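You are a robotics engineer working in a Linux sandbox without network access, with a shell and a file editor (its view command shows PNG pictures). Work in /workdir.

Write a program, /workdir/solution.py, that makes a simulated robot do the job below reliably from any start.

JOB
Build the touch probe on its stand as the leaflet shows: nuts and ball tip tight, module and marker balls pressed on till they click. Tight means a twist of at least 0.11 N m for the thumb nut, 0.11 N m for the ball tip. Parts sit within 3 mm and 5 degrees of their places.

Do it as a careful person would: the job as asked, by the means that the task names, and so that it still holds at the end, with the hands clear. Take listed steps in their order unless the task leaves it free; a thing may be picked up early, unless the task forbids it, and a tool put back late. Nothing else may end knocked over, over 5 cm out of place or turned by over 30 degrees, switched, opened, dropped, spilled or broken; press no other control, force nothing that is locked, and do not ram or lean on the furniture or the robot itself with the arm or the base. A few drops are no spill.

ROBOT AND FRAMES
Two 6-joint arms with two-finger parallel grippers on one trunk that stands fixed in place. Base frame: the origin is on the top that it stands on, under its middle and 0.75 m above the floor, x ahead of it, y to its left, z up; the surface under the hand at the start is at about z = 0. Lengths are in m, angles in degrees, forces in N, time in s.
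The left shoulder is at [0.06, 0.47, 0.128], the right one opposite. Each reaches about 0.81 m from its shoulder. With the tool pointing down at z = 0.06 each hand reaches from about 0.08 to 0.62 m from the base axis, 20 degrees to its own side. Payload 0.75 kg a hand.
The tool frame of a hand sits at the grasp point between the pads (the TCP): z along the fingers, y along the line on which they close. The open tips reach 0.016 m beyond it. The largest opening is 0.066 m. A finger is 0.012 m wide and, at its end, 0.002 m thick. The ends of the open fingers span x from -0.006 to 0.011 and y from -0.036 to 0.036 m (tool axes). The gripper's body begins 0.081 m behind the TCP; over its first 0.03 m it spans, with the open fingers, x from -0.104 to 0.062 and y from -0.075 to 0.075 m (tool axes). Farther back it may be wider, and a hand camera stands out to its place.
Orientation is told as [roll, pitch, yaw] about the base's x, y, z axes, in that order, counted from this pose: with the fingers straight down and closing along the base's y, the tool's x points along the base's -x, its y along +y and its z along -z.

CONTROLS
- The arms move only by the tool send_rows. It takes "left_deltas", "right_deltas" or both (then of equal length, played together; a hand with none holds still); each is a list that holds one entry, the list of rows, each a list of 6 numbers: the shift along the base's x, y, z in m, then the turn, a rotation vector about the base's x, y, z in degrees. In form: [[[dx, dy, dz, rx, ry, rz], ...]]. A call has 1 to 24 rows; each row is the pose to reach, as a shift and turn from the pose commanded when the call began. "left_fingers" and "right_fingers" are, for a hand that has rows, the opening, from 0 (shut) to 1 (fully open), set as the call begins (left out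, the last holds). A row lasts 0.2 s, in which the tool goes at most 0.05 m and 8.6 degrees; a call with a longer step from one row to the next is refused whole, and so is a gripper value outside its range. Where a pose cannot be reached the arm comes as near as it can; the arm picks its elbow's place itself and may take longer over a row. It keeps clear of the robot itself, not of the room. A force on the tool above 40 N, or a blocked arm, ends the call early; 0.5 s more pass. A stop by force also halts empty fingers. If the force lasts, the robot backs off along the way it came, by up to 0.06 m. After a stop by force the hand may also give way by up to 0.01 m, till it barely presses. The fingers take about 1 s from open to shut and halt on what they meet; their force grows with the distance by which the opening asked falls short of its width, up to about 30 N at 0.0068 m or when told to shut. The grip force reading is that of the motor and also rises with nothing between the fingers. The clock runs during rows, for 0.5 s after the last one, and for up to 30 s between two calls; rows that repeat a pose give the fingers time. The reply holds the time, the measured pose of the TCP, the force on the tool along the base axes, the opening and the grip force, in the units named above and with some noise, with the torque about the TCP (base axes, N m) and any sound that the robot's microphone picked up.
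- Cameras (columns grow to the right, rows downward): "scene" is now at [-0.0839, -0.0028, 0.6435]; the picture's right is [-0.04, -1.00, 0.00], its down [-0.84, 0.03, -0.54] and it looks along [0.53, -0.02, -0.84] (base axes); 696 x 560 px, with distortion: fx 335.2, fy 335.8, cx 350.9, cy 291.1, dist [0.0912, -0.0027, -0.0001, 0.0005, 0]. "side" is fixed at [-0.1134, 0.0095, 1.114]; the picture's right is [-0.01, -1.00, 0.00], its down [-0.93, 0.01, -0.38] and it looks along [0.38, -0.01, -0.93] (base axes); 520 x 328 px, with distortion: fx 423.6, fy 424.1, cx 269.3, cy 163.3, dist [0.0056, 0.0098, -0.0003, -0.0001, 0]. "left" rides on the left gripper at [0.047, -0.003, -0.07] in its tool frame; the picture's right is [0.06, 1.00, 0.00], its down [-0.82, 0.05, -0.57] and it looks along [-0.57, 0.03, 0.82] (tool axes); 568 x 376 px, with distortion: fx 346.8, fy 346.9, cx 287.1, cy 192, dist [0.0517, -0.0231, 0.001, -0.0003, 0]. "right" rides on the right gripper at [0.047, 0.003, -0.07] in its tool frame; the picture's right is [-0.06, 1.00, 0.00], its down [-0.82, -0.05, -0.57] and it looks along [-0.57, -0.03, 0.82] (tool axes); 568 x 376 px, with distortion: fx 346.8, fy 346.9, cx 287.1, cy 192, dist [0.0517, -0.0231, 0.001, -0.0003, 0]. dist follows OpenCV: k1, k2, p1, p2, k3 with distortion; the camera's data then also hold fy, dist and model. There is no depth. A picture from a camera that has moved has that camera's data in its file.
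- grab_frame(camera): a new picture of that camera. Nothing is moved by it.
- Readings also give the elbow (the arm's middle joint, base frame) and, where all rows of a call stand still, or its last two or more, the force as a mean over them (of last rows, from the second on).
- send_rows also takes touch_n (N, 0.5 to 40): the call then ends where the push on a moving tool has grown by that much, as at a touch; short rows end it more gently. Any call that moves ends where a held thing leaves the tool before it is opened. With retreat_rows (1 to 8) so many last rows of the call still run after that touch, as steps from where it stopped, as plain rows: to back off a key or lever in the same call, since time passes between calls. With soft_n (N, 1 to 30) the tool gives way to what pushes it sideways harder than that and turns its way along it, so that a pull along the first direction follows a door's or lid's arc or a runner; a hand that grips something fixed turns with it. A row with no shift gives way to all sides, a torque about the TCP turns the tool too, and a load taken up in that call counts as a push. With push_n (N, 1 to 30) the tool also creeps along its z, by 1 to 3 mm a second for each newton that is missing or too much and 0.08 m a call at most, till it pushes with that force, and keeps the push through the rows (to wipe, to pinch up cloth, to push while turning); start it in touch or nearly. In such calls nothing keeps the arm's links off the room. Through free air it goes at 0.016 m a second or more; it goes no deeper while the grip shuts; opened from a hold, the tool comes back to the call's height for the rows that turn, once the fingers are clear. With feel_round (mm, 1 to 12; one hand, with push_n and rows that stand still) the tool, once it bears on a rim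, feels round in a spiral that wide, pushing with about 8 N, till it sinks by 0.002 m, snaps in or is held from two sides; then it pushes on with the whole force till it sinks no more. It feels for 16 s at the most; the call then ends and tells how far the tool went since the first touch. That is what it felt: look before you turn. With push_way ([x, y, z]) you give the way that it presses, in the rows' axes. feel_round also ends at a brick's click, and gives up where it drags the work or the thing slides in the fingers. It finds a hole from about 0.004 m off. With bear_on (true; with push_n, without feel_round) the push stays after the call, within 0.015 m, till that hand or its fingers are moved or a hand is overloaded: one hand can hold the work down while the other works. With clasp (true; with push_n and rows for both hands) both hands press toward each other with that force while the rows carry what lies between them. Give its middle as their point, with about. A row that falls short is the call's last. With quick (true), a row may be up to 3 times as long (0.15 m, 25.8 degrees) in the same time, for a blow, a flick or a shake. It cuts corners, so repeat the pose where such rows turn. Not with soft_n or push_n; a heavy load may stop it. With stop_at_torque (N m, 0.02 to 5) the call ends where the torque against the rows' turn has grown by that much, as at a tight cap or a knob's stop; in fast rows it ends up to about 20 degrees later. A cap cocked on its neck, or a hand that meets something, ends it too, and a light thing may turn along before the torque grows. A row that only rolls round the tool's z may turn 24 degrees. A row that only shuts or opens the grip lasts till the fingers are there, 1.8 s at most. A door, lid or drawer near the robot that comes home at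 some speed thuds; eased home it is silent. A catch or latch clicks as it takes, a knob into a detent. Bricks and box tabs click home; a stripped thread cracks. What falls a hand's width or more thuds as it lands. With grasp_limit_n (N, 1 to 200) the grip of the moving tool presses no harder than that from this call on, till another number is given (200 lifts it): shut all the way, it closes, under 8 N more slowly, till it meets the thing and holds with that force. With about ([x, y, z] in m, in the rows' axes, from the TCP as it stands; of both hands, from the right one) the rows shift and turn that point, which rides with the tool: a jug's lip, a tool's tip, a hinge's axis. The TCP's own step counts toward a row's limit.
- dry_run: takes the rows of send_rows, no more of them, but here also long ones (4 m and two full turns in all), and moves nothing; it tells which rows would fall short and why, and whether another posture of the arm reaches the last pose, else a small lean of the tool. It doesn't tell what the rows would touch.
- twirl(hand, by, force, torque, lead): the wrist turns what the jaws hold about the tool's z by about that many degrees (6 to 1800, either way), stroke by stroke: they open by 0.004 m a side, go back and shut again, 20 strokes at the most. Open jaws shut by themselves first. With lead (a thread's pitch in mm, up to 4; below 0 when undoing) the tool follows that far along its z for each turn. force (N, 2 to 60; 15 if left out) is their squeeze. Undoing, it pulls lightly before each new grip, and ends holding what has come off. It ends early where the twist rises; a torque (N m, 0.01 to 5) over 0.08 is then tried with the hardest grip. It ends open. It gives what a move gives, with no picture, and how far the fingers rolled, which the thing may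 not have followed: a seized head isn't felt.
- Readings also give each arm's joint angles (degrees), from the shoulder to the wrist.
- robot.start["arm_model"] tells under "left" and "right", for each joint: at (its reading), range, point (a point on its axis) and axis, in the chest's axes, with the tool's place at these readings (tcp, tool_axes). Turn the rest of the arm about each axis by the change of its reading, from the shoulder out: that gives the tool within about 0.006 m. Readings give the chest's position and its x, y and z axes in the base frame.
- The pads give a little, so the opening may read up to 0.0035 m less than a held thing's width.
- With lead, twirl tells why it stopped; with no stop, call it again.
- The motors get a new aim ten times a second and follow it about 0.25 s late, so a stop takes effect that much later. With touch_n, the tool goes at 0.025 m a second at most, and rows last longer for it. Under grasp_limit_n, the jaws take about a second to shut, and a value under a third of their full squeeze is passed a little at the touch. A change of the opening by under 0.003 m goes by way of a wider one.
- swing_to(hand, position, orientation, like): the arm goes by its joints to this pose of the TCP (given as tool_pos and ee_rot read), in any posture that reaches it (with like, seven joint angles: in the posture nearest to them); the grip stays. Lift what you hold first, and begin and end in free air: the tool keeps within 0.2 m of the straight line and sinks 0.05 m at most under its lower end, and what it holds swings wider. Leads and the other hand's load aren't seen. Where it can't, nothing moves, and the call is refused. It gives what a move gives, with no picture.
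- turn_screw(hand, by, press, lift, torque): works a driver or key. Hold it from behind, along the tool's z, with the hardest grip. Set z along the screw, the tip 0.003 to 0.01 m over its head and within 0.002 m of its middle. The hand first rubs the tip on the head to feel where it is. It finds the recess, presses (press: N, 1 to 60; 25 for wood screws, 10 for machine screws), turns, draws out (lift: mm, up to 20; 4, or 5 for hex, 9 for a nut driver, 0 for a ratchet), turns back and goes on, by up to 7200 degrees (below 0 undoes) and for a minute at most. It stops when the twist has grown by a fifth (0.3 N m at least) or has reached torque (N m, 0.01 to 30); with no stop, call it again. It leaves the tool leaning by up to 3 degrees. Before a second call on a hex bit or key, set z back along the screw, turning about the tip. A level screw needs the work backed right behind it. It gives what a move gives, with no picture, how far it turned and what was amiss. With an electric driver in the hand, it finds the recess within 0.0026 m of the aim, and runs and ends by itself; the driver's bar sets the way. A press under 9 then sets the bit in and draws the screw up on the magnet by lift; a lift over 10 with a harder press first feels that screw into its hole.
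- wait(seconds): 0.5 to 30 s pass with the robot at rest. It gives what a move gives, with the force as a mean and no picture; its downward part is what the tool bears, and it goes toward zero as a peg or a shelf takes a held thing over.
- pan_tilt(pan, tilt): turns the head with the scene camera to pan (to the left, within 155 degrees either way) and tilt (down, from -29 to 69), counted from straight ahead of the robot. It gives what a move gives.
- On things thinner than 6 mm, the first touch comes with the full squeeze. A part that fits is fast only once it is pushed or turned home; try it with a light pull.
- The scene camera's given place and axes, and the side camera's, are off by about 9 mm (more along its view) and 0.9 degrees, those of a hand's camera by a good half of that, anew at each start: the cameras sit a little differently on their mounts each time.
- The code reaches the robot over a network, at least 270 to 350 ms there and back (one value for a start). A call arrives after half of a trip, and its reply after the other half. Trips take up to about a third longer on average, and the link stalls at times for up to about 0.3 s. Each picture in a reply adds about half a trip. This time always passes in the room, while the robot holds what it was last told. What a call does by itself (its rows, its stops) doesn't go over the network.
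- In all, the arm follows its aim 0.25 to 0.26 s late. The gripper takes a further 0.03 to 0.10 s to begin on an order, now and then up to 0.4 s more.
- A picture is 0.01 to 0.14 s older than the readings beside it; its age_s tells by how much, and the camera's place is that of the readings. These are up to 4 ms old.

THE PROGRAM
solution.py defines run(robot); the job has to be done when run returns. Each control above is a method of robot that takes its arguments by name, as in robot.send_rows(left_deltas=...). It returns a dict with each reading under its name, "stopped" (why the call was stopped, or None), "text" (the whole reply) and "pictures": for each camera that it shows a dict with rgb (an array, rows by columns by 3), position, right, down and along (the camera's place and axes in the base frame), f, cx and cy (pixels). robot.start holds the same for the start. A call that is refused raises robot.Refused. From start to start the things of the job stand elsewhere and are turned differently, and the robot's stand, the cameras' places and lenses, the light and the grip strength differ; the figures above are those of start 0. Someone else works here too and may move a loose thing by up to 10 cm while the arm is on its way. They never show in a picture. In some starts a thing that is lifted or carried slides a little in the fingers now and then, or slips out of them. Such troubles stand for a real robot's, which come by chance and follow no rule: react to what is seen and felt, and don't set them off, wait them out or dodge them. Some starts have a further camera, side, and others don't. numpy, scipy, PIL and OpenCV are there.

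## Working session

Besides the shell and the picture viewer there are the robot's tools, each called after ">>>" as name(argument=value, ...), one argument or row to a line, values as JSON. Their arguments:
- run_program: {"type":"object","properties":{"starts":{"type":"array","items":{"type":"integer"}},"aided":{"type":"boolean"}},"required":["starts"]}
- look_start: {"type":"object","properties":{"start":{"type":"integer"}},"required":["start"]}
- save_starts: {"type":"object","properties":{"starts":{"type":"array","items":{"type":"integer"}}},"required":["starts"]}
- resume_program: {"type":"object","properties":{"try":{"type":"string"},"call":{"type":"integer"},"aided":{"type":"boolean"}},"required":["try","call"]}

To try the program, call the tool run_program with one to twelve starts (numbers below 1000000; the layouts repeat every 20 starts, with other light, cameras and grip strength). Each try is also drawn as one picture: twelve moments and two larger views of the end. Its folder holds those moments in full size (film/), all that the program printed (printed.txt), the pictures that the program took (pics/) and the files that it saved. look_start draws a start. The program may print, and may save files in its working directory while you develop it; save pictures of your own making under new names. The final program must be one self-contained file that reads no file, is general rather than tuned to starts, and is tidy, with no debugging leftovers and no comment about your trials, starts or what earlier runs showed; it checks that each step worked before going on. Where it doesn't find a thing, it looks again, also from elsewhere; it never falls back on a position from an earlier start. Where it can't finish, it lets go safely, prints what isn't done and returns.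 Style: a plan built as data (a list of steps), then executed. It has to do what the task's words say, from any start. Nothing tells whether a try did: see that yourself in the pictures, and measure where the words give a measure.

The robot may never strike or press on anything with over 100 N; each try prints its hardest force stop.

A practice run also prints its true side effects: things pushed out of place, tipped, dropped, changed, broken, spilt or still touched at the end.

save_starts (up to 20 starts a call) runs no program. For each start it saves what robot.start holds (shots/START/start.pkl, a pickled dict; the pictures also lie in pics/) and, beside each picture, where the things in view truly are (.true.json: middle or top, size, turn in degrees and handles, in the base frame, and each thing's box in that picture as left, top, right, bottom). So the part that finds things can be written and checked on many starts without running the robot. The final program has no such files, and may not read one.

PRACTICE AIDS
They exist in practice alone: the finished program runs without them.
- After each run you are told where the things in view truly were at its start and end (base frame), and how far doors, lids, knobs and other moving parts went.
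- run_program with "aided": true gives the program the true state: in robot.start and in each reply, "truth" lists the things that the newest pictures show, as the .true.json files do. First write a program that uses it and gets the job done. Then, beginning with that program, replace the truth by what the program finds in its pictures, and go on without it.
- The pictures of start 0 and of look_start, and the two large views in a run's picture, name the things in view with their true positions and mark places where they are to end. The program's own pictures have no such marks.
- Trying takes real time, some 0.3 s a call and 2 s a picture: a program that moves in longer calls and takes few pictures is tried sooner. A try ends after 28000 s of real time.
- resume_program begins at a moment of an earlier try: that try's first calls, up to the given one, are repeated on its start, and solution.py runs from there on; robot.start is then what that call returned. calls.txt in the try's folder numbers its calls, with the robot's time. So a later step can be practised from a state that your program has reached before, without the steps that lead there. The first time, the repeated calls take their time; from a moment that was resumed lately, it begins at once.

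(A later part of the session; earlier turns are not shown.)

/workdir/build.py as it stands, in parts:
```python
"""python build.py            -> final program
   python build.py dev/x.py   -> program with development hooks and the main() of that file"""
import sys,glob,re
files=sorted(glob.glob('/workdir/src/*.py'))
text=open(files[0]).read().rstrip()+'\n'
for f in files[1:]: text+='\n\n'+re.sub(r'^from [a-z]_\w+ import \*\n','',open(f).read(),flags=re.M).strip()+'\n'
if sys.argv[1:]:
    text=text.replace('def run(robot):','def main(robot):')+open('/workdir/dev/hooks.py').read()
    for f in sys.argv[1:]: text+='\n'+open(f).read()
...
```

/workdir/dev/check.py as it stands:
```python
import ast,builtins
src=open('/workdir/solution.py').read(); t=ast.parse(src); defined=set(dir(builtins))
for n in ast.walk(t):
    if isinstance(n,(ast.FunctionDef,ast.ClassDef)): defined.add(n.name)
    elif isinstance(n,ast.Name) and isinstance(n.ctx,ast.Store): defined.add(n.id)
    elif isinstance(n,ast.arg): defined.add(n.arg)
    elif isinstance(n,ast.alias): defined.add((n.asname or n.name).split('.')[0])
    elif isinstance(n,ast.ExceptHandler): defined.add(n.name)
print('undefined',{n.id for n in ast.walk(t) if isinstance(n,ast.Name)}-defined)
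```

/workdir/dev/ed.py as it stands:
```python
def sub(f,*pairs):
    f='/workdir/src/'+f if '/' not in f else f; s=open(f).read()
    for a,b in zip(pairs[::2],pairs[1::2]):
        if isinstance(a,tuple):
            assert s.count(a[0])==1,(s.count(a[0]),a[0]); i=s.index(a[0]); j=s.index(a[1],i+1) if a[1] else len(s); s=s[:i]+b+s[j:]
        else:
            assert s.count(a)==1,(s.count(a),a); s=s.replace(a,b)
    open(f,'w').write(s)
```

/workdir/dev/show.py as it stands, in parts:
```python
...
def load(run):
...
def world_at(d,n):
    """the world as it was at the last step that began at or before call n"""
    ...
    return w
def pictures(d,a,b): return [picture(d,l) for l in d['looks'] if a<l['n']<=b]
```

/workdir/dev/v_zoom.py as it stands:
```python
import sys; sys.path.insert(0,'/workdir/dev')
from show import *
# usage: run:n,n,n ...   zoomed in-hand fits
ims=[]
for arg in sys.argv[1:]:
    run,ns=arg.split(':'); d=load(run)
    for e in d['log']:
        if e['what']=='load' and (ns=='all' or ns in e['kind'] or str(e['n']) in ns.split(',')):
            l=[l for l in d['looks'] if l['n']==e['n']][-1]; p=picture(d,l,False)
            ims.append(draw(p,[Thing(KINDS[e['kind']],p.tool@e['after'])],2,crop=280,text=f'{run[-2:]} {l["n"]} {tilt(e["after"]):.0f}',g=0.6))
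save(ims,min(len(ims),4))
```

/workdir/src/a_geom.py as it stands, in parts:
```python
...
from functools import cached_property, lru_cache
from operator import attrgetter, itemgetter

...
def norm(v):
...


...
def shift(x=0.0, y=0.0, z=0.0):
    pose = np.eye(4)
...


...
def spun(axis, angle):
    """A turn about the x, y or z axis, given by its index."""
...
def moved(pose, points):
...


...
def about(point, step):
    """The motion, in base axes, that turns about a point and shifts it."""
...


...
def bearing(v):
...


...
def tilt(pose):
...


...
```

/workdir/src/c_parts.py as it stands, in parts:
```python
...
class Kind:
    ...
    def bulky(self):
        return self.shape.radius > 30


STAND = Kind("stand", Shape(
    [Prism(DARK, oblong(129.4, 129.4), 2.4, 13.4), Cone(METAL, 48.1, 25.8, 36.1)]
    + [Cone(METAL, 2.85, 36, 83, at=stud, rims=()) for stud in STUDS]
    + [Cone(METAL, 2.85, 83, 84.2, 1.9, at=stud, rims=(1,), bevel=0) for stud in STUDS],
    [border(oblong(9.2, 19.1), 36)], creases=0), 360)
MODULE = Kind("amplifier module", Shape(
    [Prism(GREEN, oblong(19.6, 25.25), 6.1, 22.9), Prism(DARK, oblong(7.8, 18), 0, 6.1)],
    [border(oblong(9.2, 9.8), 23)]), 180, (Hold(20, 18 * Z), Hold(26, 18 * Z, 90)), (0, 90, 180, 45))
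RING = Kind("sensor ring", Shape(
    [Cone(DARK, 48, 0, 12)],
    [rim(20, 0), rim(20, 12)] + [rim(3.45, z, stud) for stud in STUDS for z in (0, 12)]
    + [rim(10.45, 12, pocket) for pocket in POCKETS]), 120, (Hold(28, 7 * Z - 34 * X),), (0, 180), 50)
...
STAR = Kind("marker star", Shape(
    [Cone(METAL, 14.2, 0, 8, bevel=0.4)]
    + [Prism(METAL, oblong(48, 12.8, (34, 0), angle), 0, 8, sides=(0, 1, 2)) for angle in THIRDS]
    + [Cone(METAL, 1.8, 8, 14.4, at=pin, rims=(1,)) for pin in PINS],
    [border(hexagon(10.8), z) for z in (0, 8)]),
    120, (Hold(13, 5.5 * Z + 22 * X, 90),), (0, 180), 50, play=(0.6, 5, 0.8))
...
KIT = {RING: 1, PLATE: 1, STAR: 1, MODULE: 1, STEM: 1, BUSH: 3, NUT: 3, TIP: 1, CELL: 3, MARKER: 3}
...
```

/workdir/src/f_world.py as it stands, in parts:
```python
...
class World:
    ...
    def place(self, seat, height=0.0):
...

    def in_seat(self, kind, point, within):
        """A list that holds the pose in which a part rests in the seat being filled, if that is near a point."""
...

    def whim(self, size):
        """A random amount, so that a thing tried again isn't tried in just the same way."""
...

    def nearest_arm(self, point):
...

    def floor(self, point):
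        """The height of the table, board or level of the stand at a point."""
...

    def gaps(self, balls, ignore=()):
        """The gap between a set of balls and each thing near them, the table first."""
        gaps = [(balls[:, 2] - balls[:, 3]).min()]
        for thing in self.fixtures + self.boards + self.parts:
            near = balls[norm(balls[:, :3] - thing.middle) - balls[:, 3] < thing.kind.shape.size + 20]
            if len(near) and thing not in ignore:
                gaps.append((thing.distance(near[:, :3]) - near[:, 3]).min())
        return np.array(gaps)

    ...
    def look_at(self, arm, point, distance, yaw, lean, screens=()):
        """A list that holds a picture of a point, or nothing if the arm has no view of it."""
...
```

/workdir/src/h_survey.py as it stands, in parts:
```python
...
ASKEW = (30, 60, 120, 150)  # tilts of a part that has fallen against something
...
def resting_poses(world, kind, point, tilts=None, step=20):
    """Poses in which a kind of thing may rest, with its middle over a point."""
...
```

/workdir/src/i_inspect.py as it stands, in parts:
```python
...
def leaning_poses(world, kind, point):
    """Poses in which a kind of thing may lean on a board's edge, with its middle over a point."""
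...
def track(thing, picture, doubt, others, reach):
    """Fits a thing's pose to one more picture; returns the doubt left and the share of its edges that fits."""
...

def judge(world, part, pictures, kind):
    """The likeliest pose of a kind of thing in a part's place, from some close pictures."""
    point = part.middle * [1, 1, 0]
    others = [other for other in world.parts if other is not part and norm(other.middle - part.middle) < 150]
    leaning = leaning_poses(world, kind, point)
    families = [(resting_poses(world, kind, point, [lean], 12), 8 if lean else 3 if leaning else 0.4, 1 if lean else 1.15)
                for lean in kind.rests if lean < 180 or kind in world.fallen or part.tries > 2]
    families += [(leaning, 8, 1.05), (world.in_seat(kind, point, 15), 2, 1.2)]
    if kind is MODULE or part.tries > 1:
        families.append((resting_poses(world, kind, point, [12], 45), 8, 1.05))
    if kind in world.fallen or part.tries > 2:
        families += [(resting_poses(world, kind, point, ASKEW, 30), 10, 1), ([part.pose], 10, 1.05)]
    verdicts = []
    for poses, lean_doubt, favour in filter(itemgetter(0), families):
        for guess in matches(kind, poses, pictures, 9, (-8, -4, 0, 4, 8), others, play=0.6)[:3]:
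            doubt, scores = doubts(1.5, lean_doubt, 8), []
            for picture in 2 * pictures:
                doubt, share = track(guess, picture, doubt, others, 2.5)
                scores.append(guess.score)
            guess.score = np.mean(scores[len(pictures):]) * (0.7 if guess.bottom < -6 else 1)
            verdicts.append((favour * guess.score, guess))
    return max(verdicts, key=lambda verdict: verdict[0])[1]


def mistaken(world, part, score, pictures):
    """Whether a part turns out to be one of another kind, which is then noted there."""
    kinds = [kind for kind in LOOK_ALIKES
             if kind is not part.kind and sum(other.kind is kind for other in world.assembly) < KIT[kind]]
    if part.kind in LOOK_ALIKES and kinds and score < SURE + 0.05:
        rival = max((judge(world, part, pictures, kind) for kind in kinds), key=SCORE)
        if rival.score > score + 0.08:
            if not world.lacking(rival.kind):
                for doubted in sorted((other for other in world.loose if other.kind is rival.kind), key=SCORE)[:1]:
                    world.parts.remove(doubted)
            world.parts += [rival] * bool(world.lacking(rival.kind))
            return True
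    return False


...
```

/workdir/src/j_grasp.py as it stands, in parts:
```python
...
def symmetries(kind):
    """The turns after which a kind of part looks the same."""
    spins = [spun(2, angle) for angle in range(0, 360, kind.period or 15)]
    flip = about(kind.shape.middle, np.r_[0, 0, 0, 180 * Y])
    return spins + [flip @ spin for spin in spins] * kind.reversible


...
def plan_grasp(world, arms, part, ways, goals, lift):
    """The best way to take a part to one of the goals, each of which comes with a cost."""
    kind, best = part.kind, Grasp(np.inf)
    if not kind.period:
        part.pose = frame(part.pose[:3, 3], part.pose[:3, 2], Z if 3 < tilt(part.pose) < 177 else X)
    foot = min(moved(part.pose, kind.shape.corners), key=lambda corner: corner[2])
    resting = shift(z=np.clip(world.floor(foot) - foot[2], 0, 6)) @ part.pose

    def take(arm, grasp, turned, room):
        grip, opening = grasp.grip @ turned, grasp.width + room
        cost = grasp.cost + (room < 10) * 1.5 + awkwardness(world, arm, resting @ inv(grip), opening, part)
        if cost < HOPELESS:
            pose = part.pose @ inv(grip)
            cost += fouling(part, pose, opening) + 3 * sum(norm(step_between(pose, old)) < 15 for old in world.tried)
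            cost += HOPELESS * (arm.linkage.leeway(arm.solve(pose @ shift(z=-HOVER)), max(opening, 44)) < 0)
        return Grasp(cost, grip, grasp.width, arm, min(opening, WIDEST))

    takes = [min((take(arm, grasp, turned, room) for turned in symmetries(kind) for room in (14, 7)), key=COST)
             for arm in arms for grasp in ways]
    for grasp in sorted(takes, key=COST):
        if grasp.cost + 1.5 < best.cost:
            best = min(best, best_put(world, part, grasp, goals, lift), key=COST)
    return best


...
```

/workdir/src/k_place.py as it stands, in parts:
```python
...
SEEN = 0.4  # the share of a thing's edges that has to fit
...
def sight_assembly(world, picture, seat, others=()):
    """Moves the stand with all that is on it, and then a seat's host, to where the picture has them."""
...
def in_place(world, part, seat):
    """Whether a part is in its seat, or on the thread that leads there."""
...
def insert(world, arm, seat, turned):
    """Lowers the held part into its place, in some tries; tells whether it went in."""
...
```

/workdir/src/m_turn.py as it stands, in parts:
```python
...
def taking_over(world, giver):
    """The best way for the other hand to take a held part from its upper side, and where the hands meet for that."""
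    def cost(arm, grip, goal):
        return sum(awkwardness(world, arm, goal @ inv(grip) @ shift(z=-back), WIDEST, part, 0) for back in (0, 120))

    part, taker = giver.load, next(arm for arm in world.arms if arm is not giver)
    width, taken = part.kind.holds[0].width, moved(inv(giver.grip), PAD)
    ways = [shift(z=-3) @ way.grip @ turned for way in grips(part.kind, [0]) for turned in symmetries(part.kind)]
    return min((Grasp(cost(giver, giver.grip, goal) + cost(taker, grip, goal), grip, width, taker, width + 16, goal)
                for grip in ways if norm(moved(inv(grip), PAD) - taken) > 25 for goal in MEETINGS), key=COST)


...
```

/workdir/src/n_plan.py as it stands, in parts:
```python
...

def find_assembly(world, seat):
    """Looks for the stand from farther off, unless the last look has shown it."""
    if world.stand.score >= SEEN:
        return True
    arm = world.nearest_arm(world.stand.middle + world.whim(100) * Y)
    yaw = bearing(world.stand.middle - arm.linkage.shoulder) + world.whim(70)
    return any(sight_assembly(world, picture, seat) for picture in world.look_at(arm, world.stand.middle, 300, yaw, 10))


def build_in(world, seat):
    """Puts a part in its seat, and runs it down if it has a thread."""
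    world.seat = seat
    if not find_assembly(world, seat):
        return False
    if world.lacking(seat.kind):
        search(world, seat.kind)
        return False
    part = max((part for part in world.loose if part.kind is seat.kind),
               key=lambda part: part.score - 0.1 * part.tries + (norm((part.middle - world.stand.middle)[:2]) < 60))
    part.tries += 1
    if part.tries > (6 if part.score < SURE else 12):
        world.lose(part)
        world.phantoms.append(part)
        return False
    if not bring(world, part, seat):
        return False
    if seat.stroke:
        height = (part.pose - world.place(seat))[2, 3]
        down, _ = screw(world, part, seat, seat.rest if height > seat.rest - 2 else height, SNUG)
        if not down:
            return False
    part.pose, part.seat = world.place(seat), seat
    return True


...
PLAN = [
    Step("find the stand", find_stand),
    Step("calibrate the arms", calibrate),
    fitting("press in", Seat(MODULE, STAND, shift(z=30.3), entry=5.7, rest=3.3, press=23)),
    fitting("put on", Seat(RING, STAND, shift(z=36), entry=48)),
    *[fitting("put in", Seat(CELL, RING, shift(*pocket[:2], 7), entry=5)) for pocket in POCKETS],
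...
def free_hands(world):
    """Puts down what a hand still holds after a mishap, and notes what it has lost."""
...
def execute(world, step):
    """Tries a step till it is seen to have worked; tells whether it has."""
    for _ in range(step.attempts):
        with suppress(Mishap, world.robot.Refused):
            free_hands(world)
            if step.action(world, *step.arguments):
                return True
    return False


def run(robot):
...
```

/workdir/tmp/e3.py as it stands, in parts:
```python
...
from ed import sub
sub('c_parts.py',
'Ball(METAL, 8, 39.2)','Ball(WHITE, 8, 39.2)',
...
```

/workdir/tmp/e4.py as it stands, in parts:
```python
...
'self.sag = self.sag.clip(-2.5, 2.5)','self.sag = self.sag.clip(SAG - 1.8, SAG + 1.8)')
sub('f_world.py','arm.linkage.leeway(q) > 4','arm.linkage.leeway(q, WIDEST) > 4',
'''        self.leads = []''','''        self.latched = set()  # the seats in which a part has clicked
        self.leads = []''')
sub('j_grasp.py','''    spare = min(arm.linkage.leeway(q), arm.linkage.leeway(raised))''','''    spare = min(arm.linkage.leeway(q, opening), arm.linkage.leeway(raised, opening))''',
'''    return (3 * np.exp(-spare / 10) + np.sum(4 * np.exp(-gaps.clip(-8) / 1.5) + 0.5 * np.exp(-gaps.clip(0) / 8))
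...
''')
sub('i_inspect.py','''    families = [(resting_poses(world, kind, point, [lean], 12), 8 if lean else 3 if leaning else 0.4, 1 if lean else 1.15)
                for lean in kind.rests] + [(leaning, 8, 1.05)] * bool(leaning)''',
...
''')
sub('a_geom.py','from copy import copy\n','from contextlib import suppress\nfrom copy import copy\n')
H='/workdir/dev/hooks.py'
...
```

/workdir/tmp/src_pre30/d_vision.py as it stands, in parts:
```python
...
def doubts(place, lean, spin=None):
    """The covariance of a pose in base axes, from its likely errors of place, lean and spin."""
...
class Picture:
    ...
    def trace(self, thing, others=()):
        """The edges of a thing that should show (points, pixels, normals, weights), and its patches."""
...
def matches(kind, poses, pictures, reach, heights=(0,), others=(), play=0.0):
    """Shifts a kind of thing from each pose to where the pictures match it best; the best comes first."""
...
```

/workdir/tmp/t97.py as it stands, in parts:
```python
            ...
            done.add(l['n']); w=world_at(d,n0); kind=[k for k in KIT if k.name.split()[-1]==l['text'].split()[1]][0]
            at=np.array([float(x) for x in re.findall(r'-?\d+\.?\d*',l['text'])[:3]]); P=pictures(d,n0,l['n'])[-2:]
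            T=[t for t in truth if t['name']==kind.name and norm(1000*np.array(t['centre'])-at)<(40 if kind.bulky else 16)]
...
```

```bash
cd /workdir && pkill -f t97; cat > tmp/e.py <<'EOF'
import sys; sys.path.insert(0,'dev')
from ed import sub
sub('i_inspect.py',('def judge(','def mistaken('),'''def judge(world, part, pictures, kind):
    """The likeliest pose of a kind of thing in a part's place, from some close pictures."""
    def weigh(poses, lean_doubt, favour):
        for guess in matches(kind, poses, pictures, 9, (-8, -4, 0, 4, 8), others, play=0.6)[:3] if poses else []:
            doubt, marks = doubts(1.5, lean_doubt, 8), []
            for picture in 2 * pictures:
                doubt, share = track(guess, picture, doubt, others, 2.5)
                marks.append((guess.score, share, picture.trace(guess, others).weights.sum()))
            guess.score, share, outline = np.mean(marks[len(pictures):], 0)
            merits[guess] = favour * (guess.score + share) * outline ** 0.15 * (0.7 if guess.bottom < -6 else 1)

    point, merits = part.middle * [1, 1, 0], {}
    others = [other for other in world.parts if other is not part and norm(other.middle - part.middle) < 150]
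    leaning, tumbled = leaning_poses(world, kind, point), kind in world.fallen or part.tries > 2
    weigh(resting_poses(world, kind, point, [0], 12), 3 if leaning else 0.4, 1.15)
    weigh(leaning, 8, 1.05)
    weigh(world.in_seat(kind, point, 15), 2, 1.2)
    for lean in kind.rests[1:]:
        if lean < 180 or tumbled:
            weigh(resting_poses(world, kind, point, [lean], 12), 8, 1)
    if kind is MODULE or part.tries > 1:
        weigh(resting_poses(world, kind, point, [12], 45), 8, 1.05)
    if tumbled:
        weigh(resting_poses(world, kind, point, ASKEW, 30), 10, 1)
        weigh([part.pose], 10, 1)
    if tumbled and kind in (RING, STAR):
        best = max(merits, key=merits.get).pose
        for side in (best, best @ kind.flip):
            weigh([side @ spun(2, spin) for spin in range(0, kind.period, 4)], 3, 1.05 if tilt(side) < 90 else 1)
    return max(merits, key=merits.get)


''')
sub('a_geom.py','import attrgetter, itemgetter','import attrgetter')
sub('c_parts.py','''        return self.shape.radius > 30
''','''        return self.shape.radius > 30

    @property
    def flip(self):
        """The turn that puts it upside down in its place."""
        return about(self.shape.middle, np.r_[0, 0, 0, 180 * Y])
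''')
sub('j_grasp.py','''    flip = about(kind.shape.middle, np.r_[0, 0, 0, 180 * Y])
''','','[flip @ spin','[kind.flip @ spin')
EOF
python tmp/e.py; cat > tmp/t100.py <<'EOF'
import sys; sys.path.insert(0,'dev')
from show import *
import re
for spec in sys.argv[1:]:
    run,a,b=spec.split(':'); d=load(run); done=set()
    for l in d['log']:
        if l['what']=='step': n0=l['n']; i=l['i']
        if l['what']=='note' and l['text'].startswith('judge') and int(a)<=l['n']<=int(b) and l['n'] not in done:
            done.add(l['n']); w=world_at(d,n0); kind=[k for k in KIT if k.name.split()[-1]==l['text'].split()[1]][0]; w.seat=PLAN[i].arguments[0]; w.fallen={kind}
            at=np.array([float(x) for x in re.findall(r'-?\d+\.?\d*',l['text'])[:3]]); P=pictures(d,n0,l['n'])[-2:]
            part=min([o for o in w.loose if o.kind is kind],key=lambda o:norm(o.middle-at)); part.tries=2; t=time.time()
            r=judge(w,part,P,kind); print(l['n'],r.middle,round(tilt(r.pose)),round(r.score,2),in_place(w,r,w.seat),f'{time.time()-t:.0f}s |',l['text'][l['text'].index('tilt'):])
EOF
python tmp/t100.py 029_start105:130:230 029_start113:500:980
```

```text
137 [320.88 445.12  14.91] 0 0.86 False 8s | tilt 0 score 0.86 views 2 true (array([317., 445.,  14.]), 0, 158.0)
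171 [334.52  48.06  39.79] 28 0.76 False 10s | tilt 152 score 0.74 views 2 true (array([329.,  49.,  39.]), 28, 34.0)
175 [334.49  47.95  39.91] 28 0.75 False 9s | tilt 152 score 0.72 views 2 true (array([329.,  49.,  39.]), 28, 34.0)
180 [334.71  47.05  39.71] 28 0.79 False 10s | tilt 28 score 0.79 views 2 true (array([329.,  49.,  39.]), 28, 34.0)
204 [419.34  26.73   6.72] 180 0.83 False 10s | tilt 0 score 0.60 views 2 true (array([413.,  27.,   6.]), 180, 106.0)
211 [410.21  26.33  26.49] 35 0.08 False 9s | tilt 150 score 0.09 views 2 true (array([422.,  94.,   6.]), 180, 105.0)
224 [427.81  93.45   7.28] 180 0.86 False 9s | tilt 0 score 0.61 views 2 true (array([422.,  94.,   6.]), 180, 105.0)
501 [ 488.76 -315.47    8.11] 0 0.82 False 1s | tilt 0 score 0.81 views 2 true (array([ 492., -311.,    8.]), 0, -171.0)
545 [261.96  77.69  87.6 ] 1 0.76 True 3s | tilt 30 score 0.51 views 2 true (array([262.,  81.,  88.]), 0, -26.0)
552 [261.68  78.06  88.3 ] 0 0.75 True 3s | tilt 0 score 0.76 views 2 true (array([262.,  81.,  88.]), 0, -26.0)
646 [ 371.95 -137.53   10.95] 90 0.65 False 2s | tilt 91 score 0.64 views 2 true (array([ 374., -133.,   10.]), 90, 2.0)
667 [259.44 183.46   8.64] 0 0.8 False 2s | tilt 0 score 0.79 views 2 true (array([260., 186.,   8.]), 0, -168.0)
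703 [260.95  14.73  87.99] 1 0.7 True 3s | tilt 30 score 0.52 views 2 true (array([262.,  18.,  88.]), 0, 148.0)
730 [254.26  61.68  81.55] 0 0.81 False 3s | tilt 0 score 0.79 views 2 true (array([255.,  65.,  82.]), 0, -138.0)
758 [253.78   7.06  88.66] 1 0.78 False 3s | tilt 24 score 0.63 views 2 true (array([255.,  10.,  88.]), 0, 142.0)
765 [254.8    7.04  89.93] 0 0.75 False 3s | tilt 0 score 0.55 views 2 true (array([255.,  10.,  88.]), 0, 142.0)
796 [307.03  39.15  82.23] 0 0.81 False 3s | tilt 0 score 0.82 views 2 true (array([307.,  42.,  82.]), 0, -25.0)
827 [255.49   8.69  87.63] 1 0.77 False 3s | tilt 29 score 0.51 views 2 true (array([256.,  12.,  88.]), 0, 134.0)
834 [255.25   8.22  88.43] 0 0.76 False 3s | tilt 31 score 0.56 views 2 true (array([256.,  12.,  88.]), 0, 134.0)
841 [255.18   8.3   88.19] 1 0.76 False 3s | tilt 30 score 0.57 views 2 true (array([256.,  12.,  88.]), 0, 134.0)
869 [247.82  64.8   81.48] 0 0.81 False 2s | tilt 0 score 0.79 views 2 true (array([248.,  68.,  82.]), 0, -122.0)
879 [243.02  69.37  67.74] 0 0.07 False 2s | tilt 0 score 0.07 views 2 true (array([225.,  35.,  82.]), 0, -102.0)
897 [286.87  26.27  83.87] 1 0.53 False 3s | tilt 0 score 0.51 views 2 true (array([287.,  29.,  82.]), 0, -1.0)
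911 [286.22  24.77  82.76] 0 0.5 False 3s | tilt 0 score 0.48 views 2 true (array([286.,  28.,  82.]), 0, -1.0)
925 [285.46  23.62  82.46] 0 0.56 False 3s | tilt 0 score 0.55 views 2 true (array([285.,  26.,  82.]), 0, 3.0)
939 [285.29  23.24  81.69] 0 0.6 False 3s | tilt 0 score 0.57 views 2 true (array([285.,  26.,  82.]), 0, 3.0)
953 [285.1   22.98  81.36] 0 0.58 False 2s | tilt 0 score 0.56 views 2 true (array([285.,  26.,  82.]), 0, 3.0)
```

```bash
cd /workdir && cat > tmp/e.py <<'EOF'
import sys; sys.path.insert(0,'dev')
from ed import sub
sub('n_plan.py',('def find_assembly','def build_in'),'''def find_assembly(world, seat):
    """Looks for the stand from farther off while its place is in doubt; tells whether that is known."""
    for _ in range(3):
        if world.stand.score < SEEN:
            arm = world.nearest_arm(world.stand.middle + world.whim(100) * Y)
            yaw = bearing(world.stand.middle - arm.linkage.shoulder) + world.whim(70)
            for picture in world.look_at(arm, world.stand.middle, 300, yaw, 10):
                sight_assembly(world, picture, seat)
    return world.stand.score >= SEEN


''','''    if not find_assembly(world, seat):
        return False
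    if world.lacking''','''    find_assembly(world, seat)
    if world.lacking''',
'''        with suppress(Mishap, world.robot.Refused):
            free_hands(world)
            if step.action(world, *step.arguments):
                return True
''','''        with suppress(Mishap, world.robot.Refused):
            free_hands(world)
            if step.action(world, *step.arguments):
                return True
        if world.stand:
            world.stand.score = 0  # what went wrong may have moved it
''')
EOF
python tmp/e.py; python build.py dev/m_flip.py; python dev/check.py
```

```text
2186 lines
undefined set()
```

>>> run_program(
  starts=[120,122,126,129],
  aided=true,
)

```text
start 120: the program ran to its end; ended at 539 s after 229 calls; force stops 0; side effects: none; picture: runs/030_start120/film.png
truly, at the start (base frame, m): sensor ring middle [0.361, 0.393, 0.014], turned 42.0 degrees; load cell middle [0.157, -0.05, 0.007], turned 175.0 degrees; load cell middle [0.304, -0.153, 0.007], turned -30.0 degrees; load cell middle [0.232, -0.383, 0.015], turned -109.0 degrees; tool plate middle [0.385, 0.216, 0.054], turned 26.0 degrees; spring bush middle [0.153, -0.199, 0.005], turned -177.0 degrees; spring bush middle [0.23, -0.341, 0.013], turned 76.0 degrees; spring bush middle [0.432, -0.162, 0.005], turned -141.0 degrees; probe stem middle [0.411, -0.445, 0.036], turned 119.0 degrees; marker star middle [0.191, 0.218, 0.015], turned 157.0 degrees; amplifier module middle [0.245, 0.436, 0.02], turned -174.0 degrees; thumb nut middle [0.441, -0.107, 0.008], turned 146.0 degrees; thumb nut middle [0.436, -0.225, 0.016], turned 170.0 degrees; thumb nut middle [0.262, -0.125, 0.008], turned 28.0 degrees; ball tip middle [0.261,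 -0.456, 0.032], turned 66.0 degrees; marker ball middle [0.199, -0.25, 0.02], turned 104.0 degrees
truly, at the end (base frame, m): sensor ring middle [0.163, 0.018, 0.006], turned 32.0 degrees; load cell middle [0.157, -0.05, 0.007], turned 175.0 degrees; load cell middle [0.304, -0.153, 0.007], turned -30.0 degrees; load cell middle [0.232, -0.383, 0.015], turned -109.0 degrees; tool plate middle [0.385, 0.216, 0.054], turned 26.0 degrees; spring bush middle [0.153, -0.199, 0.005], turned -177.0 degrees; spring bush middle [0.23, -0.341, 0.013], turned 76.0 degrees; spring bush middle [0.432, -0.162, 0.005], turned -141.0 degrees; probe stem middle [0.411, -0.445, 0.036], turned 119.0 degrees; marker star middle [0.385, -0.369, 0.015], turned -167.0 degrees; amplifier module middle [0.245, 0.436, 0.02], turned -174.0 degrees; thumb nut middle [0.441, -0.107, 0.008], turned 146.0 degrees; thumb nut middle [0.436, -0.225, 0.016], turned 170.0 degrees; thumb nut middle [0.262, -0.125, 0.008], turned 28.0 degrees; ball tip middle [0.261, -0.456, 0.032], turned 66.0 degrees; marker ball middle [0.199, -0.25, 0.02], turned 104.0 degrees
sensor ring upset True (array([ 385., -356.,   14.]), 180, -114.0)
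sensor ring right True (array([163.,  18.,   6.]), 0, 32.0)
marker star upset True (array([ 385., -369.,   15.]), 180, -167.0)
marker star right True (array([ 385., -369.,   15.]), 180, -167.0)
real 739 calls 505

start 122: the program ran to its end; ended at 538 s after 231 calls; force stops 0; side effects: none; picture: runs/030_start122/film.png
truly, at the start (base frame, m): sensor ring middle [0.368, 0.239, 0.014], turned 7.0 degrees; load cell middle [0.397, -0.49, 0.015], turned 102.0 degrees; load cell middle [0.535, -0.008, 0.007], turned -61.0 degrees; load cell middle [0.488, -0.323, 0.015], turned -8.0 degrees; tool plate middle [0.466, 0.091, 0.046], turned 78.0 degrees; spring bush middle [0.43, -0.234, 0.008], turned -3.0 degrees; spring bush middle [0.468, -0.029, 0.005], turned -154.0 degrees; spring bush middle [0.523, -0.256, 0.005], turned -17.0 degrees; probe stem middle [0.228, -0.289, 0.028], turned 175.0 degrees; marker star middle [0.199, 0.257, 0.011], turned -43.0 degrees; amplifier module middle [0.324, 0.333, 0.02], turned -63.0 degrees; thumb nut middle [0.256, -0.334, 0.016], turned -26.0 degrees; thumb nut middle [0.318, -0.21, 0.008], turned -162.0 degrees; thumb nut middle [0.346, -0.306, 0.016], turned -60.0 degrees; ball tip middle [0.386, -0.399, 0.032], turned 12.0 degrees; marker ball middle [0.294, -0.41, 0.02], turned -179.0 degrees
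truly, at the end (base frame, m): sensor ring middle [0.161, -0.007, 0.006], turned 30.0 degrees; load cell middle [0.397, -0.49, 0.015], turned 102.0 degrees; load cell middle [0.535, -0.008, 0.007], turned -61.0 degrees; load cell middle [0.488, -0.323, 0.015], turned -8.0 degrees; tool plate middle [0.466, 0.091, 0.046], turned 78.0 degrees; spring bush middle [0.43, -0.234, 0.008], turned -3.0 degrees; spring bush middle [0.468, -0.029, 0.005], turned -154.0 degrees; spring bush middle [0.523, -0.256, 0.005], turned -17.0 degrees; probe stem middle [0.228, -0.289, 0.028], turned 175.0 degrees; marker star middle [0.155, -0.154, 0.007], turned 46.0 degrees; amplifier module middle [0.324, 0.333, 0.02], turned -63.0 degrees; thumb nut middle [0.256, -0.334, 0.016], turned -26.0 degrees; thumb nut middle [0.318, -0.21, 0.008], turned -162.0 degrees; thumb nut middle [0.346, -0.306, 0.016], turned -60.0 degrees; ball tip middle [0.386, -0.399, 0.032], turned 12.0 degrees; marker ball middle [0.294, -0.41, 0.02], turned -179.0 degrees
sensor ring upset True (array([ 163., -182.,    6.]), 180, 92.0)
sensor ring right True (array([161.,  -7.,   6.]), 0, 30.0)
marker star upset True (array([ 155., -154.,    7.]), 180, 46.0)
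marker star right True (array([ 155., -154.,    7.]), 180, 46.0)
real 667 calls 469

start 126: the program ran to its end; ended at 499 s after 211 calls; force stops 0; side effects: none; picture: runs/030_start126/film.png
truly, at the start (base frame, m): sensor ring middle [0.438, 0.353, 0.014], turned -154.0 degrees; load cell middle [0.238, -0.179, 0.007], turned -41.0 degrees; load cell middle [0.472, -0.191, 0.007], turned -5.0 degrees; load cell middle [0.269, -0.322, 0.015], turned 28.0 degrees; tool plate middle [0.472, 0.21, 0.054], turned 1.0 degrees; spring bush middle [0.289, -0.257, 0.013], turned -12.0 degrees; spring bush middle [0.214, -0.007, 0.005], turned -165.0 degrees; spring bush middle [0.358, -0.179, 0.005], turned -108.0 degrees; probe stem middle [0.229, -0.278, 0.028], turned -44.0 degrees; marker star middle [0.207, 0.237, 0.011], turned -142.0 degrees; amplifier module middle [0.237, 0.341, 0.02], turned -129.0 degrees; thumb nut middle [0.328, -0.559, 0.008], turned -140.0 degrees; thumb nut middle [0.463, -0.052, 0.008], turned -168.0 degrees; thumb nut middle [0.394, -0.503, 0.016], turned 77.0 degrees; ball tip middle [0.282, -0.429, 0.032], turned 76.0 degrees; marker ball middle [0.391, -0.361, 0.02], turned -165.0 degrees
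truly, at the end (base frame, m): sensor ring middle [0.407, 0.326, 0.014], turned -147.0 degrees; load cell middle [0.238, -0.179, 0.007], turned -41.0 degrees; load cell middle [0.472, -0.191, 0.007], turned -5.0 degrees; load cell middle [0.269, -0.322, 0.015], turned 28.0 degrees; tool plate middle [0.472, 0.21, 0.054], turned 1.0 degrees; spring bush middle [0.289, -0.257, 0.013], turned -12.0 degrees; spring bush middle [0.214, -0.007, 0.005], turned -165.0 degrees; spring bush middle [0.358, -0.179, 0.005], turned -108.0 degrees; probe stem middle [0.229, -0.278, 0.028], turned -44.0 degrees; marker star middle [0.168, 0.039, 0.007], turned 29.0 degrees; amplifier module middle [0.237, 0.341, 0.02], turned -129.0 degrees; thumb nut middle [0.328, -0.559, 0.008], turned -140.0 degrees; thumb nut middle [0.463, -0.052, 0.008], turned -168.0 degrees; thumb nut middle [0.394, -0.503, 0.016], turned 77.0 degrees; ball tip middle [0.282, -0.429, 0.032], turned 76.0 degrees; marker ball middle [0.391, -0.361, 0.02], turned -165.0 degrees
CRASH ValueError('list.remove(x): x not in list')
CRASH ValueError('list.remove(x): x not in list')
sensor ring upset False (array([407., 326.,  14.]), 0, -147.0)
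sensor ring right True (array([407., 326.,  14.]), 0, -147.0)
marker star upset True (array([ 165., -112.,    7.]), 180, 167.0)
marker star right True (array([168.,  39.,   7.]), 0, 29.0)
real 667 calls 417

start 129: the program ran to its end; ended at 543 s after 230 calls; force stops 0; side effects: none; picture: runs/030_start129/film.png
truly, at the start (base frame, m): sensor ring middle [0.439, 0.474, 0.012], turned -18.0 degrees; load cell middle [0.352, -0.407, 0.015], turned -88.0 degrees; load cell middle [0.54, -0.517, 0.007], turned 46.0 degrees; load cell middle [0.261, -0.477, 0.015], turned 23.0 degrees; tool plate middle [0.341, 0.206, 0.054], turned 66.0 degrees; spring bush middle [0.414, -0.275, 0.013], turned 81.0 degrees; spring bush middle [0.25, -0.419, 0.013], turned -80.0 degrees; spring bush middle [0.377, -0.264, 0.013], turned 106.0 degrees; probe stem middle [0.351, -0.34, 0.036], turned -110.0 degrees; marker star middle [0.494, 0.023, 0.007], turned 80.0 degrees; amplifier module middle [0.314, 0.065, 0.012], turned -115.0 degrees; thumb nut middle [0.465, -0.11, 0.008], turned -73.0 degrees; thumb nut middle [0.394, -0.151, 0.008], turned 49.0 degrees; thumb nut middle [0.525, -0.454, 0.008], turned 23.0 degrees; ball tip middle [0.232, -0.548, 0.024], turned 31.0 degrees; marker ball middle [0.229, -0.235, 0.012], turned 112.0 degrees
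truly, at the end (base frame, m): 
sensor ring upset True (array([ 159., -157.,    6.]), 180, 123.0)
sensor ring right True (array([158.,  -4.,   6.]), 0, -80.0)
marker star upset True (array([ 159., -169.,   10.]), 179, 167.0)
marker star right True (array([ 159., -169.,   10.]), 179, 167.0)
real 738 calls 490
```

```bash
cd /workdir; for r in 126 120; do grep -v "sight_stand\|adjust\|sight_fingers" runs/030_start$r/notes.txt | grep -v "advance" | cut -c1-150; echo; done; grep -h "advance" runs/030_start122/notes.txt | cut -c1-120 | head -16; grep -h "seen\|sight_load" runs/030_start12[29]/notes.txt
```

```text
107 survey 19
107 ==== step 3 upset sensor ring
111 judge ring [433.79 353.94  13.95] tilt 0 score 0.88 views 2 true (array([438., 353.,  14.]), 0, -154.0)
111 plan_grasp ring cost 4.5 left open 42 lean 0
118 pick_up True opening 28.1 grip-plan [-0.74  0.   -1.29  0.1  -0.39 -0.19]
120 ! !Mishap  ['lost', 'the held thing left the tool; ']
128 judge ring [326.27 254.19  54.65] tilt 60 score 0.15 views 2 true (array([407., 326.,  14.]), 0, -147.0)
128 ! !CRASH ValueError('list.remove(x): x not in list') lose
128 tb Traceback (most recent call last):
  File "solution.py", line 2167, in upset
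    arm=w.nearest_arm(part.middle); inspect(w,arm,part,bearing(part.middle-arm.linkage.shoulder))
                                    ~~~~~~~^^^^^^^^^^^^^^^^^^^^^^^^^^^^^^^^^^^^^^^^^^^^^^^^^^^^^^
  File "solution.py", line 1389, in inspect
    world.lose(part)
    ~~~~~~~~~~^^^^^^
  File "solution.py", line 911, in lose
    self.parts.remove(part)
    ~~~~~~~~~~~~~~~~~^^^^^^
ValueError: list.remove(x): x not in list

132 judge ring [333.92 244.71  56.22] tilt 60 score 0.14 views 2 true (array([407., 326.,  14.]), 0, -147.0)
132 ! !CRASH ValueError('list.remove(x): x not in list') lose
132 tb Traceback (most recent call last):
  File "solution.py", line 2167, in upset
    arm=w.nearest_arm(part.middle); inspect(w,arm,part,bearing(part.middle-arm.linkage.shoulder))
                                    ~~~~~~~^^^^^^^^^^^^^^^^^^^^^^^^^^^^^^^^^^^^^^^^^^^^^^^^^^^^^^
  File "solution.py", line 1389, in inspect
    world.lose(part)
    ~~~~~~~~~~^^^^^^
  File "solution.py", line 911, in lose
    self.parts.remove(part)
    ~~~~~~~~~~~~~~~~~^^^^^^
ValueError: list.remove(x): x not in list

132 ==== step 3 right sensor ring
132 ==== step 3 upset marker star
136 judge star [210.57 227.49  10.72] tilt 8 score 0.58 views 2 true (array([207., 237.,  11.]), 8, -142.0)
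136 plan_grasp star cost 4.5 left open 27 lean 0
143 pick_up True opening 11.9 grip-plan [ 0.64  0.   -0.77 -0.04 -0.1  -0.14]
152    seen 0.74 [ 0.7  -0.5  -3.19  0.24 -0.67 -0.35]
157 hand_over ([False, True], 11.799999999999999)
161 sight_load 0.59 [ 0.4   0.12 -2.14  1.58  1.08  0.06]
168 sink to -4.0 at 1.5 miss [-5.08  2.95] askew [ 2.5  1.1 -0.1] F [-0.2  0.3  8.3]
170 set_down [160.  -98.1  14.4 180.   17.1]
170 ==== step 3 right marker star
174 judge star [ 164.88 -100.41    6.43] tilt 180 score 0.67 views 2 true (array([ 165., -112.,    7.]), 180, 167.0)
174 plan_grasp star cost 4.5 right open 27 lean 180
181 pick_up True opening 11.9 grip-plan [-0.93  0.   -0.35  0.05  0.14  0.14]
190    seen 0.78 [-0.08 -1.45 -4.69  0.89  1.63 -0.3 ]
195 hand_over ([True, False], 11.700000000000001)
199 sight_load 0.75 [ 0.58 -0.11 -5.34  0.14  0.8  -0.03]
205 sink to -4.0 at -5.1 miss [0.35 0.43] askew [0.  0.2 0.3] F [ 0.2 -0.5  4.8]
207 set_down [ 159.3   49.1   12.1   12.  -179.5]
211 judge star [158.63  48.22   5.91] tilt 0 score 0.65 views 2 true (array([168.,  39.,   7.]), 0, 29.0)

107 survey 19
107 ==== step 3 upset sensor ring
111 judge ring [358.69 392.58  14.18] tilt 0 score 0.88 views 2 true (array([361., 393.,  14.]), 0, 42.0)
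111 plan_grasp ring cost 4.0 left open 42 lean 0
118 pick_up True opening 27.9 grip-plan [-0.22  0.   -0.77  0.12 -0.19  0.14]
127    seen 0.76 [ 1.49  0.74 -4.25  0.41 -0.69  0.28]
132 hand_over ([False, True], 27.799999999999997)
136 sight_load 0.56 [ 0.81  0.86 -5.25  0.67 -0.67 -0.79]
143 sink to -4.0 at 6.4 miss [-2.29 -2.79] askew [ 0.4  1.2 -0.9] F [-5.8 -2.3 18.7]
145 set_down [ 380.  -360.3   20.   180.   -86.3]
145 ==== step 3 right sensor ring
149 judge ring [ 383.57 -357.02   15.74] tilt 180 score 0.81 views 2 true (array([ 385., -356.,   14.]), 180, -114.0)
149 plan_grasp ring cost 4.1 right open 42 lean 180
156 pick_up True opening 28.0 grip-plan [ 0.73  0.   -0.16 -0.21  0.21  0.22]
165    seen 0.81 [ 0.86 -1.19 -3.67  0.83 -0.68  0.76]
170 hand_over ([True, False], 28.1)
174 sight_load 0.64 [ 0.64  0.71 -4.83  0.57 -1.29 -1.42]
181 sink to -4.0 at 4.5 miss [-2.36  0.32] askew [ 1.3  1.4 -1.6] F [0.5 3.5 9.7]
183 set_down [160.   17.2   0.    0.  120. ]
187 judge ring [163.29  16.35   6.39] tilt 0 score 0.83 views 2 true (array([163.,  18.,   6.]), 0, 32.0)
187 ==== step 3 upset marker star
191 judge star [185.69 205.78  13.2 ] tilt 0 score 0.61 views 2 true (array([191., 218.,  15.]), 0, 157.0)
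191 plan_grasp star cost 9.5 left open 27 lean 10
198 pick_up True opening 12.1 grip-plan [-0.46  0.   -0.81  0.04  0.15 -0.07]
207    seen 0.7 [-0.7   2.45 -1.59  0.78 -1.62  0.12]
212 hand_over ([False, True], 12.0)
216 sight_load 0.67 [ 0.45  0.11 -3.73 -0.04 -0.64  0.17]
223 sink to -4.0 at 4.0 miss [-0.58 -2.14] askew [-1.   0.2 -0.1] F [-2.4 -0.5 10.9]
225 set_down [ 380.  -362.2   22.4  180.   -77.2]
225 ==== step 3 right marker star
229 judge star [ 382.38 -358.7    21.47] tilt 0 score 0.57 views 2 true (array([ 385., -369.,   15.]), 180, -167.0)

121 advance left miss [-1.19  0.43 -4.65  0.43  0.01 -0.19] F [-1.2  2.3 -0.5]
122 advance left miss [-0.6   0.88 -1.49  0.52  0.09 -0.28] F [-1.7  3.3 -1.1]
123 advance left miss [-0.2  -0.25 -0.33 -0.01 -0.08  0.24] F [-2.   3.3 -1.2]
124 advance left miss [-0.53 -0.49  0.12  0.21  0.08  0.26] F [-2.1  3.1 -1.6]
125 advance right miss [-0.45 -1.51 -3.91 -0.51  0.55 -0.08] F [-0.9 -2.9 -1. ]
126 advance right miss [-0.19 -0.04 -0.96 -0.27  0.01 -0.19] F [-1.4 -3.3 -0.3]
128 advance right miss [-0.14 -0.02  0.55  0.03 -0.07 -0.08] F [-0.9 -4.1 -0.5]
129 advance right miss [ 0.55  0.4  -1.96 -0.08 -0.13 -0.11] F [-1.2 -3.9  0.1]
159 advance right miss [-1.07 -2.22 -7.84 -0.97  0.8  -0.22] F [-2.4 -3.2 -1.6]
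160 advance right miss [ 0.59  0.07 -1.42 -0.48  0.33  0.22] F [-2.  -4.  -1.1]
161 advance right miss [ 0.74 -0.76 -1.97 -0.21  0.29  0.12] F [-0.6 -4.2 -2.1]
162 advance right miss [ 0.43  0.13 -1.17  0.02  0.17 -0.05] F [-0.9 -4.3 -1.3]
163 advance left miss [-0.16  0.93  1.27  0.15 -0.39 -0.25] F [-2.6  1.4 -1. ]
164 advance left miss [ 0.16  0.78 -0.06 -0.27  0.12 -0.04] F [-1.9  2.8  0. ]
166 advance left miss [-0.22  0.26 -0.91 -0.12  0.18 -0.04] F [-2.8  2.9 -0.6]
167 advance left miss [-0.93 -0.67  1.52  0.05 -0.05 -0.1 ] F [-1.9  3.5 -0.9]
127    seen 0.76 [-1.43 -0.38 -3.13 -0.1  -0.87  0.24]
136 sight_load 0.57 [ 0.34  0.57 -4.52  0.18 -0.64  0.15]
165    seen 0.82 [ 1.23 -0.25 -3.9   0.32 -1.09  0.54]
174 sight_load 0.71 [ 0.57 -0.95 -5.48 -0.01 -0.61  1.17]
209    seen 0.75 [ 0.37  0.11 -2.97 -0.04  0.2   0.03]
218 sight_load 0.64 [-0.2   0.17 -4.61  0.51 -0.69  0.  ]
127    seen 0.82 [ 0.2   1.49 -3.52 -0.18 -0.43 -0.05]
136 sight_load 0.42 [ 1.15 -0.66 -3.12 -0.09 -0.99  0.4 ]
165    seen 0.82 [ 0.6   0.73 -3.65 -0.26 -0.62  0.84]
174 sight_load 0.52 [ 1.27 -0.49 -4.89 -0.07  0.92  1.58]
208    seen 0.77 [-0.11 -1.02 -1.97 -0.57 -1.62 -0.46]
217 sight_load 0.56 [-0.1   0.25 -3.24 -0.36  0.45 -0.34]
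```

```bash
cd /workdir && cat > tmp/e.py <<'EOF'
import sys; sys.path.insert(0,'dev')
from ed import sub
sub('m_turn.py','[shift(z=-3) @ way.grip','[way.grip')
EOF
python tmp/e.py; python tmp/t96.py 030 | grep star; python dev/v_zoom.py 030_start120:227,229 030_start122:229,231 2>&1 | tail -3; cat dev/v_at.py
```

```text
030_start120 111 ring [  0.88   0.89 441.81   0.06] [  0.87   0.88 293.71   0.3 ] ratio [1.01 1.02 1.5 ]
030_start120 149 ring [  0.58   0.55 439.36   1.53] [  0.8    0.83 288.71   1.5 ] ratio [0.73 0.66 1.52]
030_start120 187 ring [  0.84   0.86 442.95   0.24] [  0.83   0.84 294.     0.6 ] ratio [1.01 1.02 1.51]
030_start120 191 star [  0.61   0.8  481.44  -2.07] [  0.7    0.82 423.75  -8.59] ratio [0.88 0.98 1.14]
030_start120 229 star [  0.57   0.66 482.12   6.04] [  0.66   0.76 422.67  -0.24] ratio [0.87 0.87 1.14]
030_start122 111 ring [  0.87   0.91 441.15  -0.22] [  0.87   0.9  293.57   0.02] ratio [1.   1.02 1.5 ]
030_start122 149 ring [  0.62   0.57 443.44   0.8 ] [  0.85   0.85 294.85   0.84] ratio [0.72 0.67 1.5 ]
030_start122 187 ring [  0.83   0.87 442.92   0.87] [  0.86   0.86 294.43   1.08] ratio [0.97 1.01 1.5 ]
030_start122 192 star [  0.6    0.8  504.94  -0.91] [  0.61   0.67 425.38  -5.56] ratio [0.99 1.19 1.19]
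030_start122 231 star [  0.59   0.71 470.48   5.8 ] [  0.7    0.81 411.41  -0.6 ] ratio [0.85 0.87 1.14]
030_start126 111 ring [  0.88   0.9  441.47  -0.23] [  0.87   0.89 293.4    0.03] ratio [1.01 1.02 1.5 ]
030_start126 128 ring [  0.04   0.14 447.69   8.64] [  0.03   0.12 296.17   2.77] ratio [1.08 1.15 1.51]
030_start126 132 ring [  0.03   0.13 449.26  -1.43] [  0.03   0.14 297.96   0.29] ratio [0.92 0.93 1.51]
030_start126 136 star [  0.58   0.8  475.4   -1.27] [  0.67   0.81 415.4   -6.59] ratio [0.87 0.99 1.14]
030_start126 174 star [  0.56   0.66 476.45   5.37] [  0.67   0.77 419.75  -0.96] ratio [0.84 0.86 1.14]
030_start126 211 star [  0.65   0.85 467.63  -1.38] [  0.75   0.86 406.97  -8.18] ratio [0.87 0.99 1.15]
030_start129 111 ring [  0.71   0.45 437.68   2.18] [  0.73   0.55 291.55   3.54] ratio [0.97 0.82 1.5 ]
030_start129 149 ring [  0.57   0.57 442.69   1.02] [  0.79   0.85 293.95   1.02] ratio [0.73 0.68 1.51]
030_start129 187 ring [  0.81   0.86 442.76   0.46] [  0.79   0.85 294.34   0.69] ratio [1.02 1.02 1.5 ]
030_start129 192 star [  0.62   0.82 465.97  -1.24] [  0.73   0.84 410.41  -7.85] ratio [0.85 0.97 1.14]
030_start129 230 star [  0.53   0.67 471.17   6.13] [  0.62   0.76 411.72  -0.25] ratio [0.85 0.87 1.14]
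    while len(ims)%n: ims.append(np.zeros_like(ims[0]))
          ~~~~~~~~^~
ZeroDivisionError: integer modulo by zero
"""python dev/v_at.py RUN:a:b:x,y,z ... : crops of the pictures taken in calls a..b round a point"""
import sys; sys.path.insert(0,'/workdir/dev')
from show import *
ims=[]; D={}
for arg in sys.argv[1:]:
    run,a,b,xyz=arg.split(':'); d=D.setdefault(run,None) or load(run); D[run]=d
    for p in pictures(d,int(a),int(b)): ims.append(draw(p,[],1.5,crop=220,at=np.array([float(v) for v in xyz.split(',')]),text=f'{run[-2:]} {p.n}'))
save(ims,6)
```

```bash
cd /workdir && cat > tmp/e.py <<'EOF'
import sys; sys.path.insert(0,'dev')
from ed import sub
sub('f_world.py','''    def gaps(self''','''    def hovering(self, thing):
        """How far a thing's lowest corner seems to be above the floor there."""
        foot = min(moved(thing.pose, thing.kind.shape.corners), key=lambda corner: corner[2])
        return foot[2] - self.floor(foot)

    def gaps(self''')
sub('j_grasp.py','''    foot = min(moved(part.pose, kind.shape.corners), key=lambda corner: corner[2])
    resting = shift(z=np.clip(world.floor(foot) - foot[2], 0, 6)) @ part.pose
''','''    resting = shift(z=np.clip(-world.hovering(part), 0, 6)) @ part.pose
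''')
sub('i_inspect.py','''            merits[guess] = favour * (guess.score + share) * outline ** 0.15 * (0.7 if guess.bottom < -6 else 1)
''','''            footing = 0.7 if guess.bottom < -6 else np.interp(abs(world.hovering(guess)), (2, 6), (1, 0.92))
            merits[guess] = favour * footing * (guess.score + share) * outline ** 0.15
''','world.in_seat(kind, point, 15), 2, 1.2)','world.in_seat(kind, point, 15), 2, 1.25)',
'1.05 if tilt(side) < 90 else 1)','1.15 if tilt(side) < 90 else 1.05)')
EOF
python tmp/e.py; python tmp/t100.py 030_start120:0:300 030_start122:0:300 > tmp/d1.txt & python tmp/t100.py 030_start126:130:300 030_start129:0:300; wait; cat tmp/d1.txt
```

```text
132 [403.18 326.68  13.8 ] 0 0.84 False 5s | tilt 60 score 0.14 views 2 true (array([407., 326.,  14.]), 0, -147.0)
136 [210.56 227.51  10.73] 8 0.58 False 11s | tilt 8 score 0.58 views 2 true (array([207., 237.,  11.]), 8, -142.0)
174 [ 164.89 -100.4     6.41] 180 0.67 False 10s | tilt 180 score 0.67 views 2 true (array([ 165., -112.,    7.]), 180, 167.0)
211 [ 178.8  -132.79   56.65] 23 0.27 False 8s | tilt 0 score 0.65 views 2 true (array([168.,  39.,   7.]), 0, 29.0)
111 [439.14 474.47  11.86] 7 0.85 False 9s | tilt 7 score 0.85 views 2 true (array([439., 474.,  12.]), 7, -18.0)
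149 [ 159.34 -157.47    7.12] 180 0.79 False 8s | tilt 180 score 0.79 views 2 true (array([ 159., -157.,    6.]), 180, 123.0)
187 [ 142.42 -157.97   52.5 ] 57 0.02 False 4s | tilt 0 score 0.81 views 2 true (array([158.,  -4.,   6.]), 0, -80.0)
192 [484.42  23.12   6.26] 0 0.63 False 10s | tilt 0 score 0.62 views 2 true (array([494.,  23.,   7.]), 0, 80.0)
230 [ 162.1  -156.99    7.06] 180 0.62 False 10s | tilt 0 score 0.53 views 2 true (array([ 159., -169.,   10.]), 179, 167.0)
111 [358.68 392.58  14.19] 0 0.88 False 9s | tilt 0 score 0.88 views 2 true (array([361., 393.,  14.]), 0, 42.0)
149 [ 383.57 -357.02   15.74] 180 0.81 False 8s | tilt 180 score 0.81 views 2 true (array([ 385., -356.,   14.]), 180, -114.0)
187 [ 364.61 -359.37   21.5 ] 13 0.06 False 3s | tilt 0 score 0.83 views 2 true (array([163.,  18.,   6.]), 0, 32.0)
191 [185.71 205.74   6.71] 180 0.7 False 10s | tilt 0 score 0.61 views 2 true (array([191., 218.,  15.]), 0, 157.0)
229 [ 382.41 -358.69   15.06] 180 0.65 False 10s | tilt 0 score 0.57 views 2 true (array([ 385., -369.,   15.]), 180, -167.0)
111 [362.63 242.4   13.81] 0 0.87 False 8s | tilt 0 score 0.87 views 2 true (array([368., 239.,  14.]), 0, 7.0)
149 [ 160.03 -179.33    6.95] 180 0.85 False 8s | tilt 180 score 0.85 views 2 true (array([ 163., -182.,    6.]), 180, 92.0)
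187 [ 158.24 -185.21   27.77] 12 0.01 False 2s | tilt 0 score 0.83 views 2 true (array([161.,  -7.,   6.]), 0, 30.0)
192 [202.62 266.55  10.39] 8 0.61 False 10s | tilt 7 score 0.60 views 2 true (array([199., 257.,  11.]), 8, -43.0)
231 [ 160.47 -158.33    6.7 ] 180 0.7 False 10s | tilt 0 score 0.59 views 2 true (array([ 155., -154.,    7.]), 180, 46.0)
```

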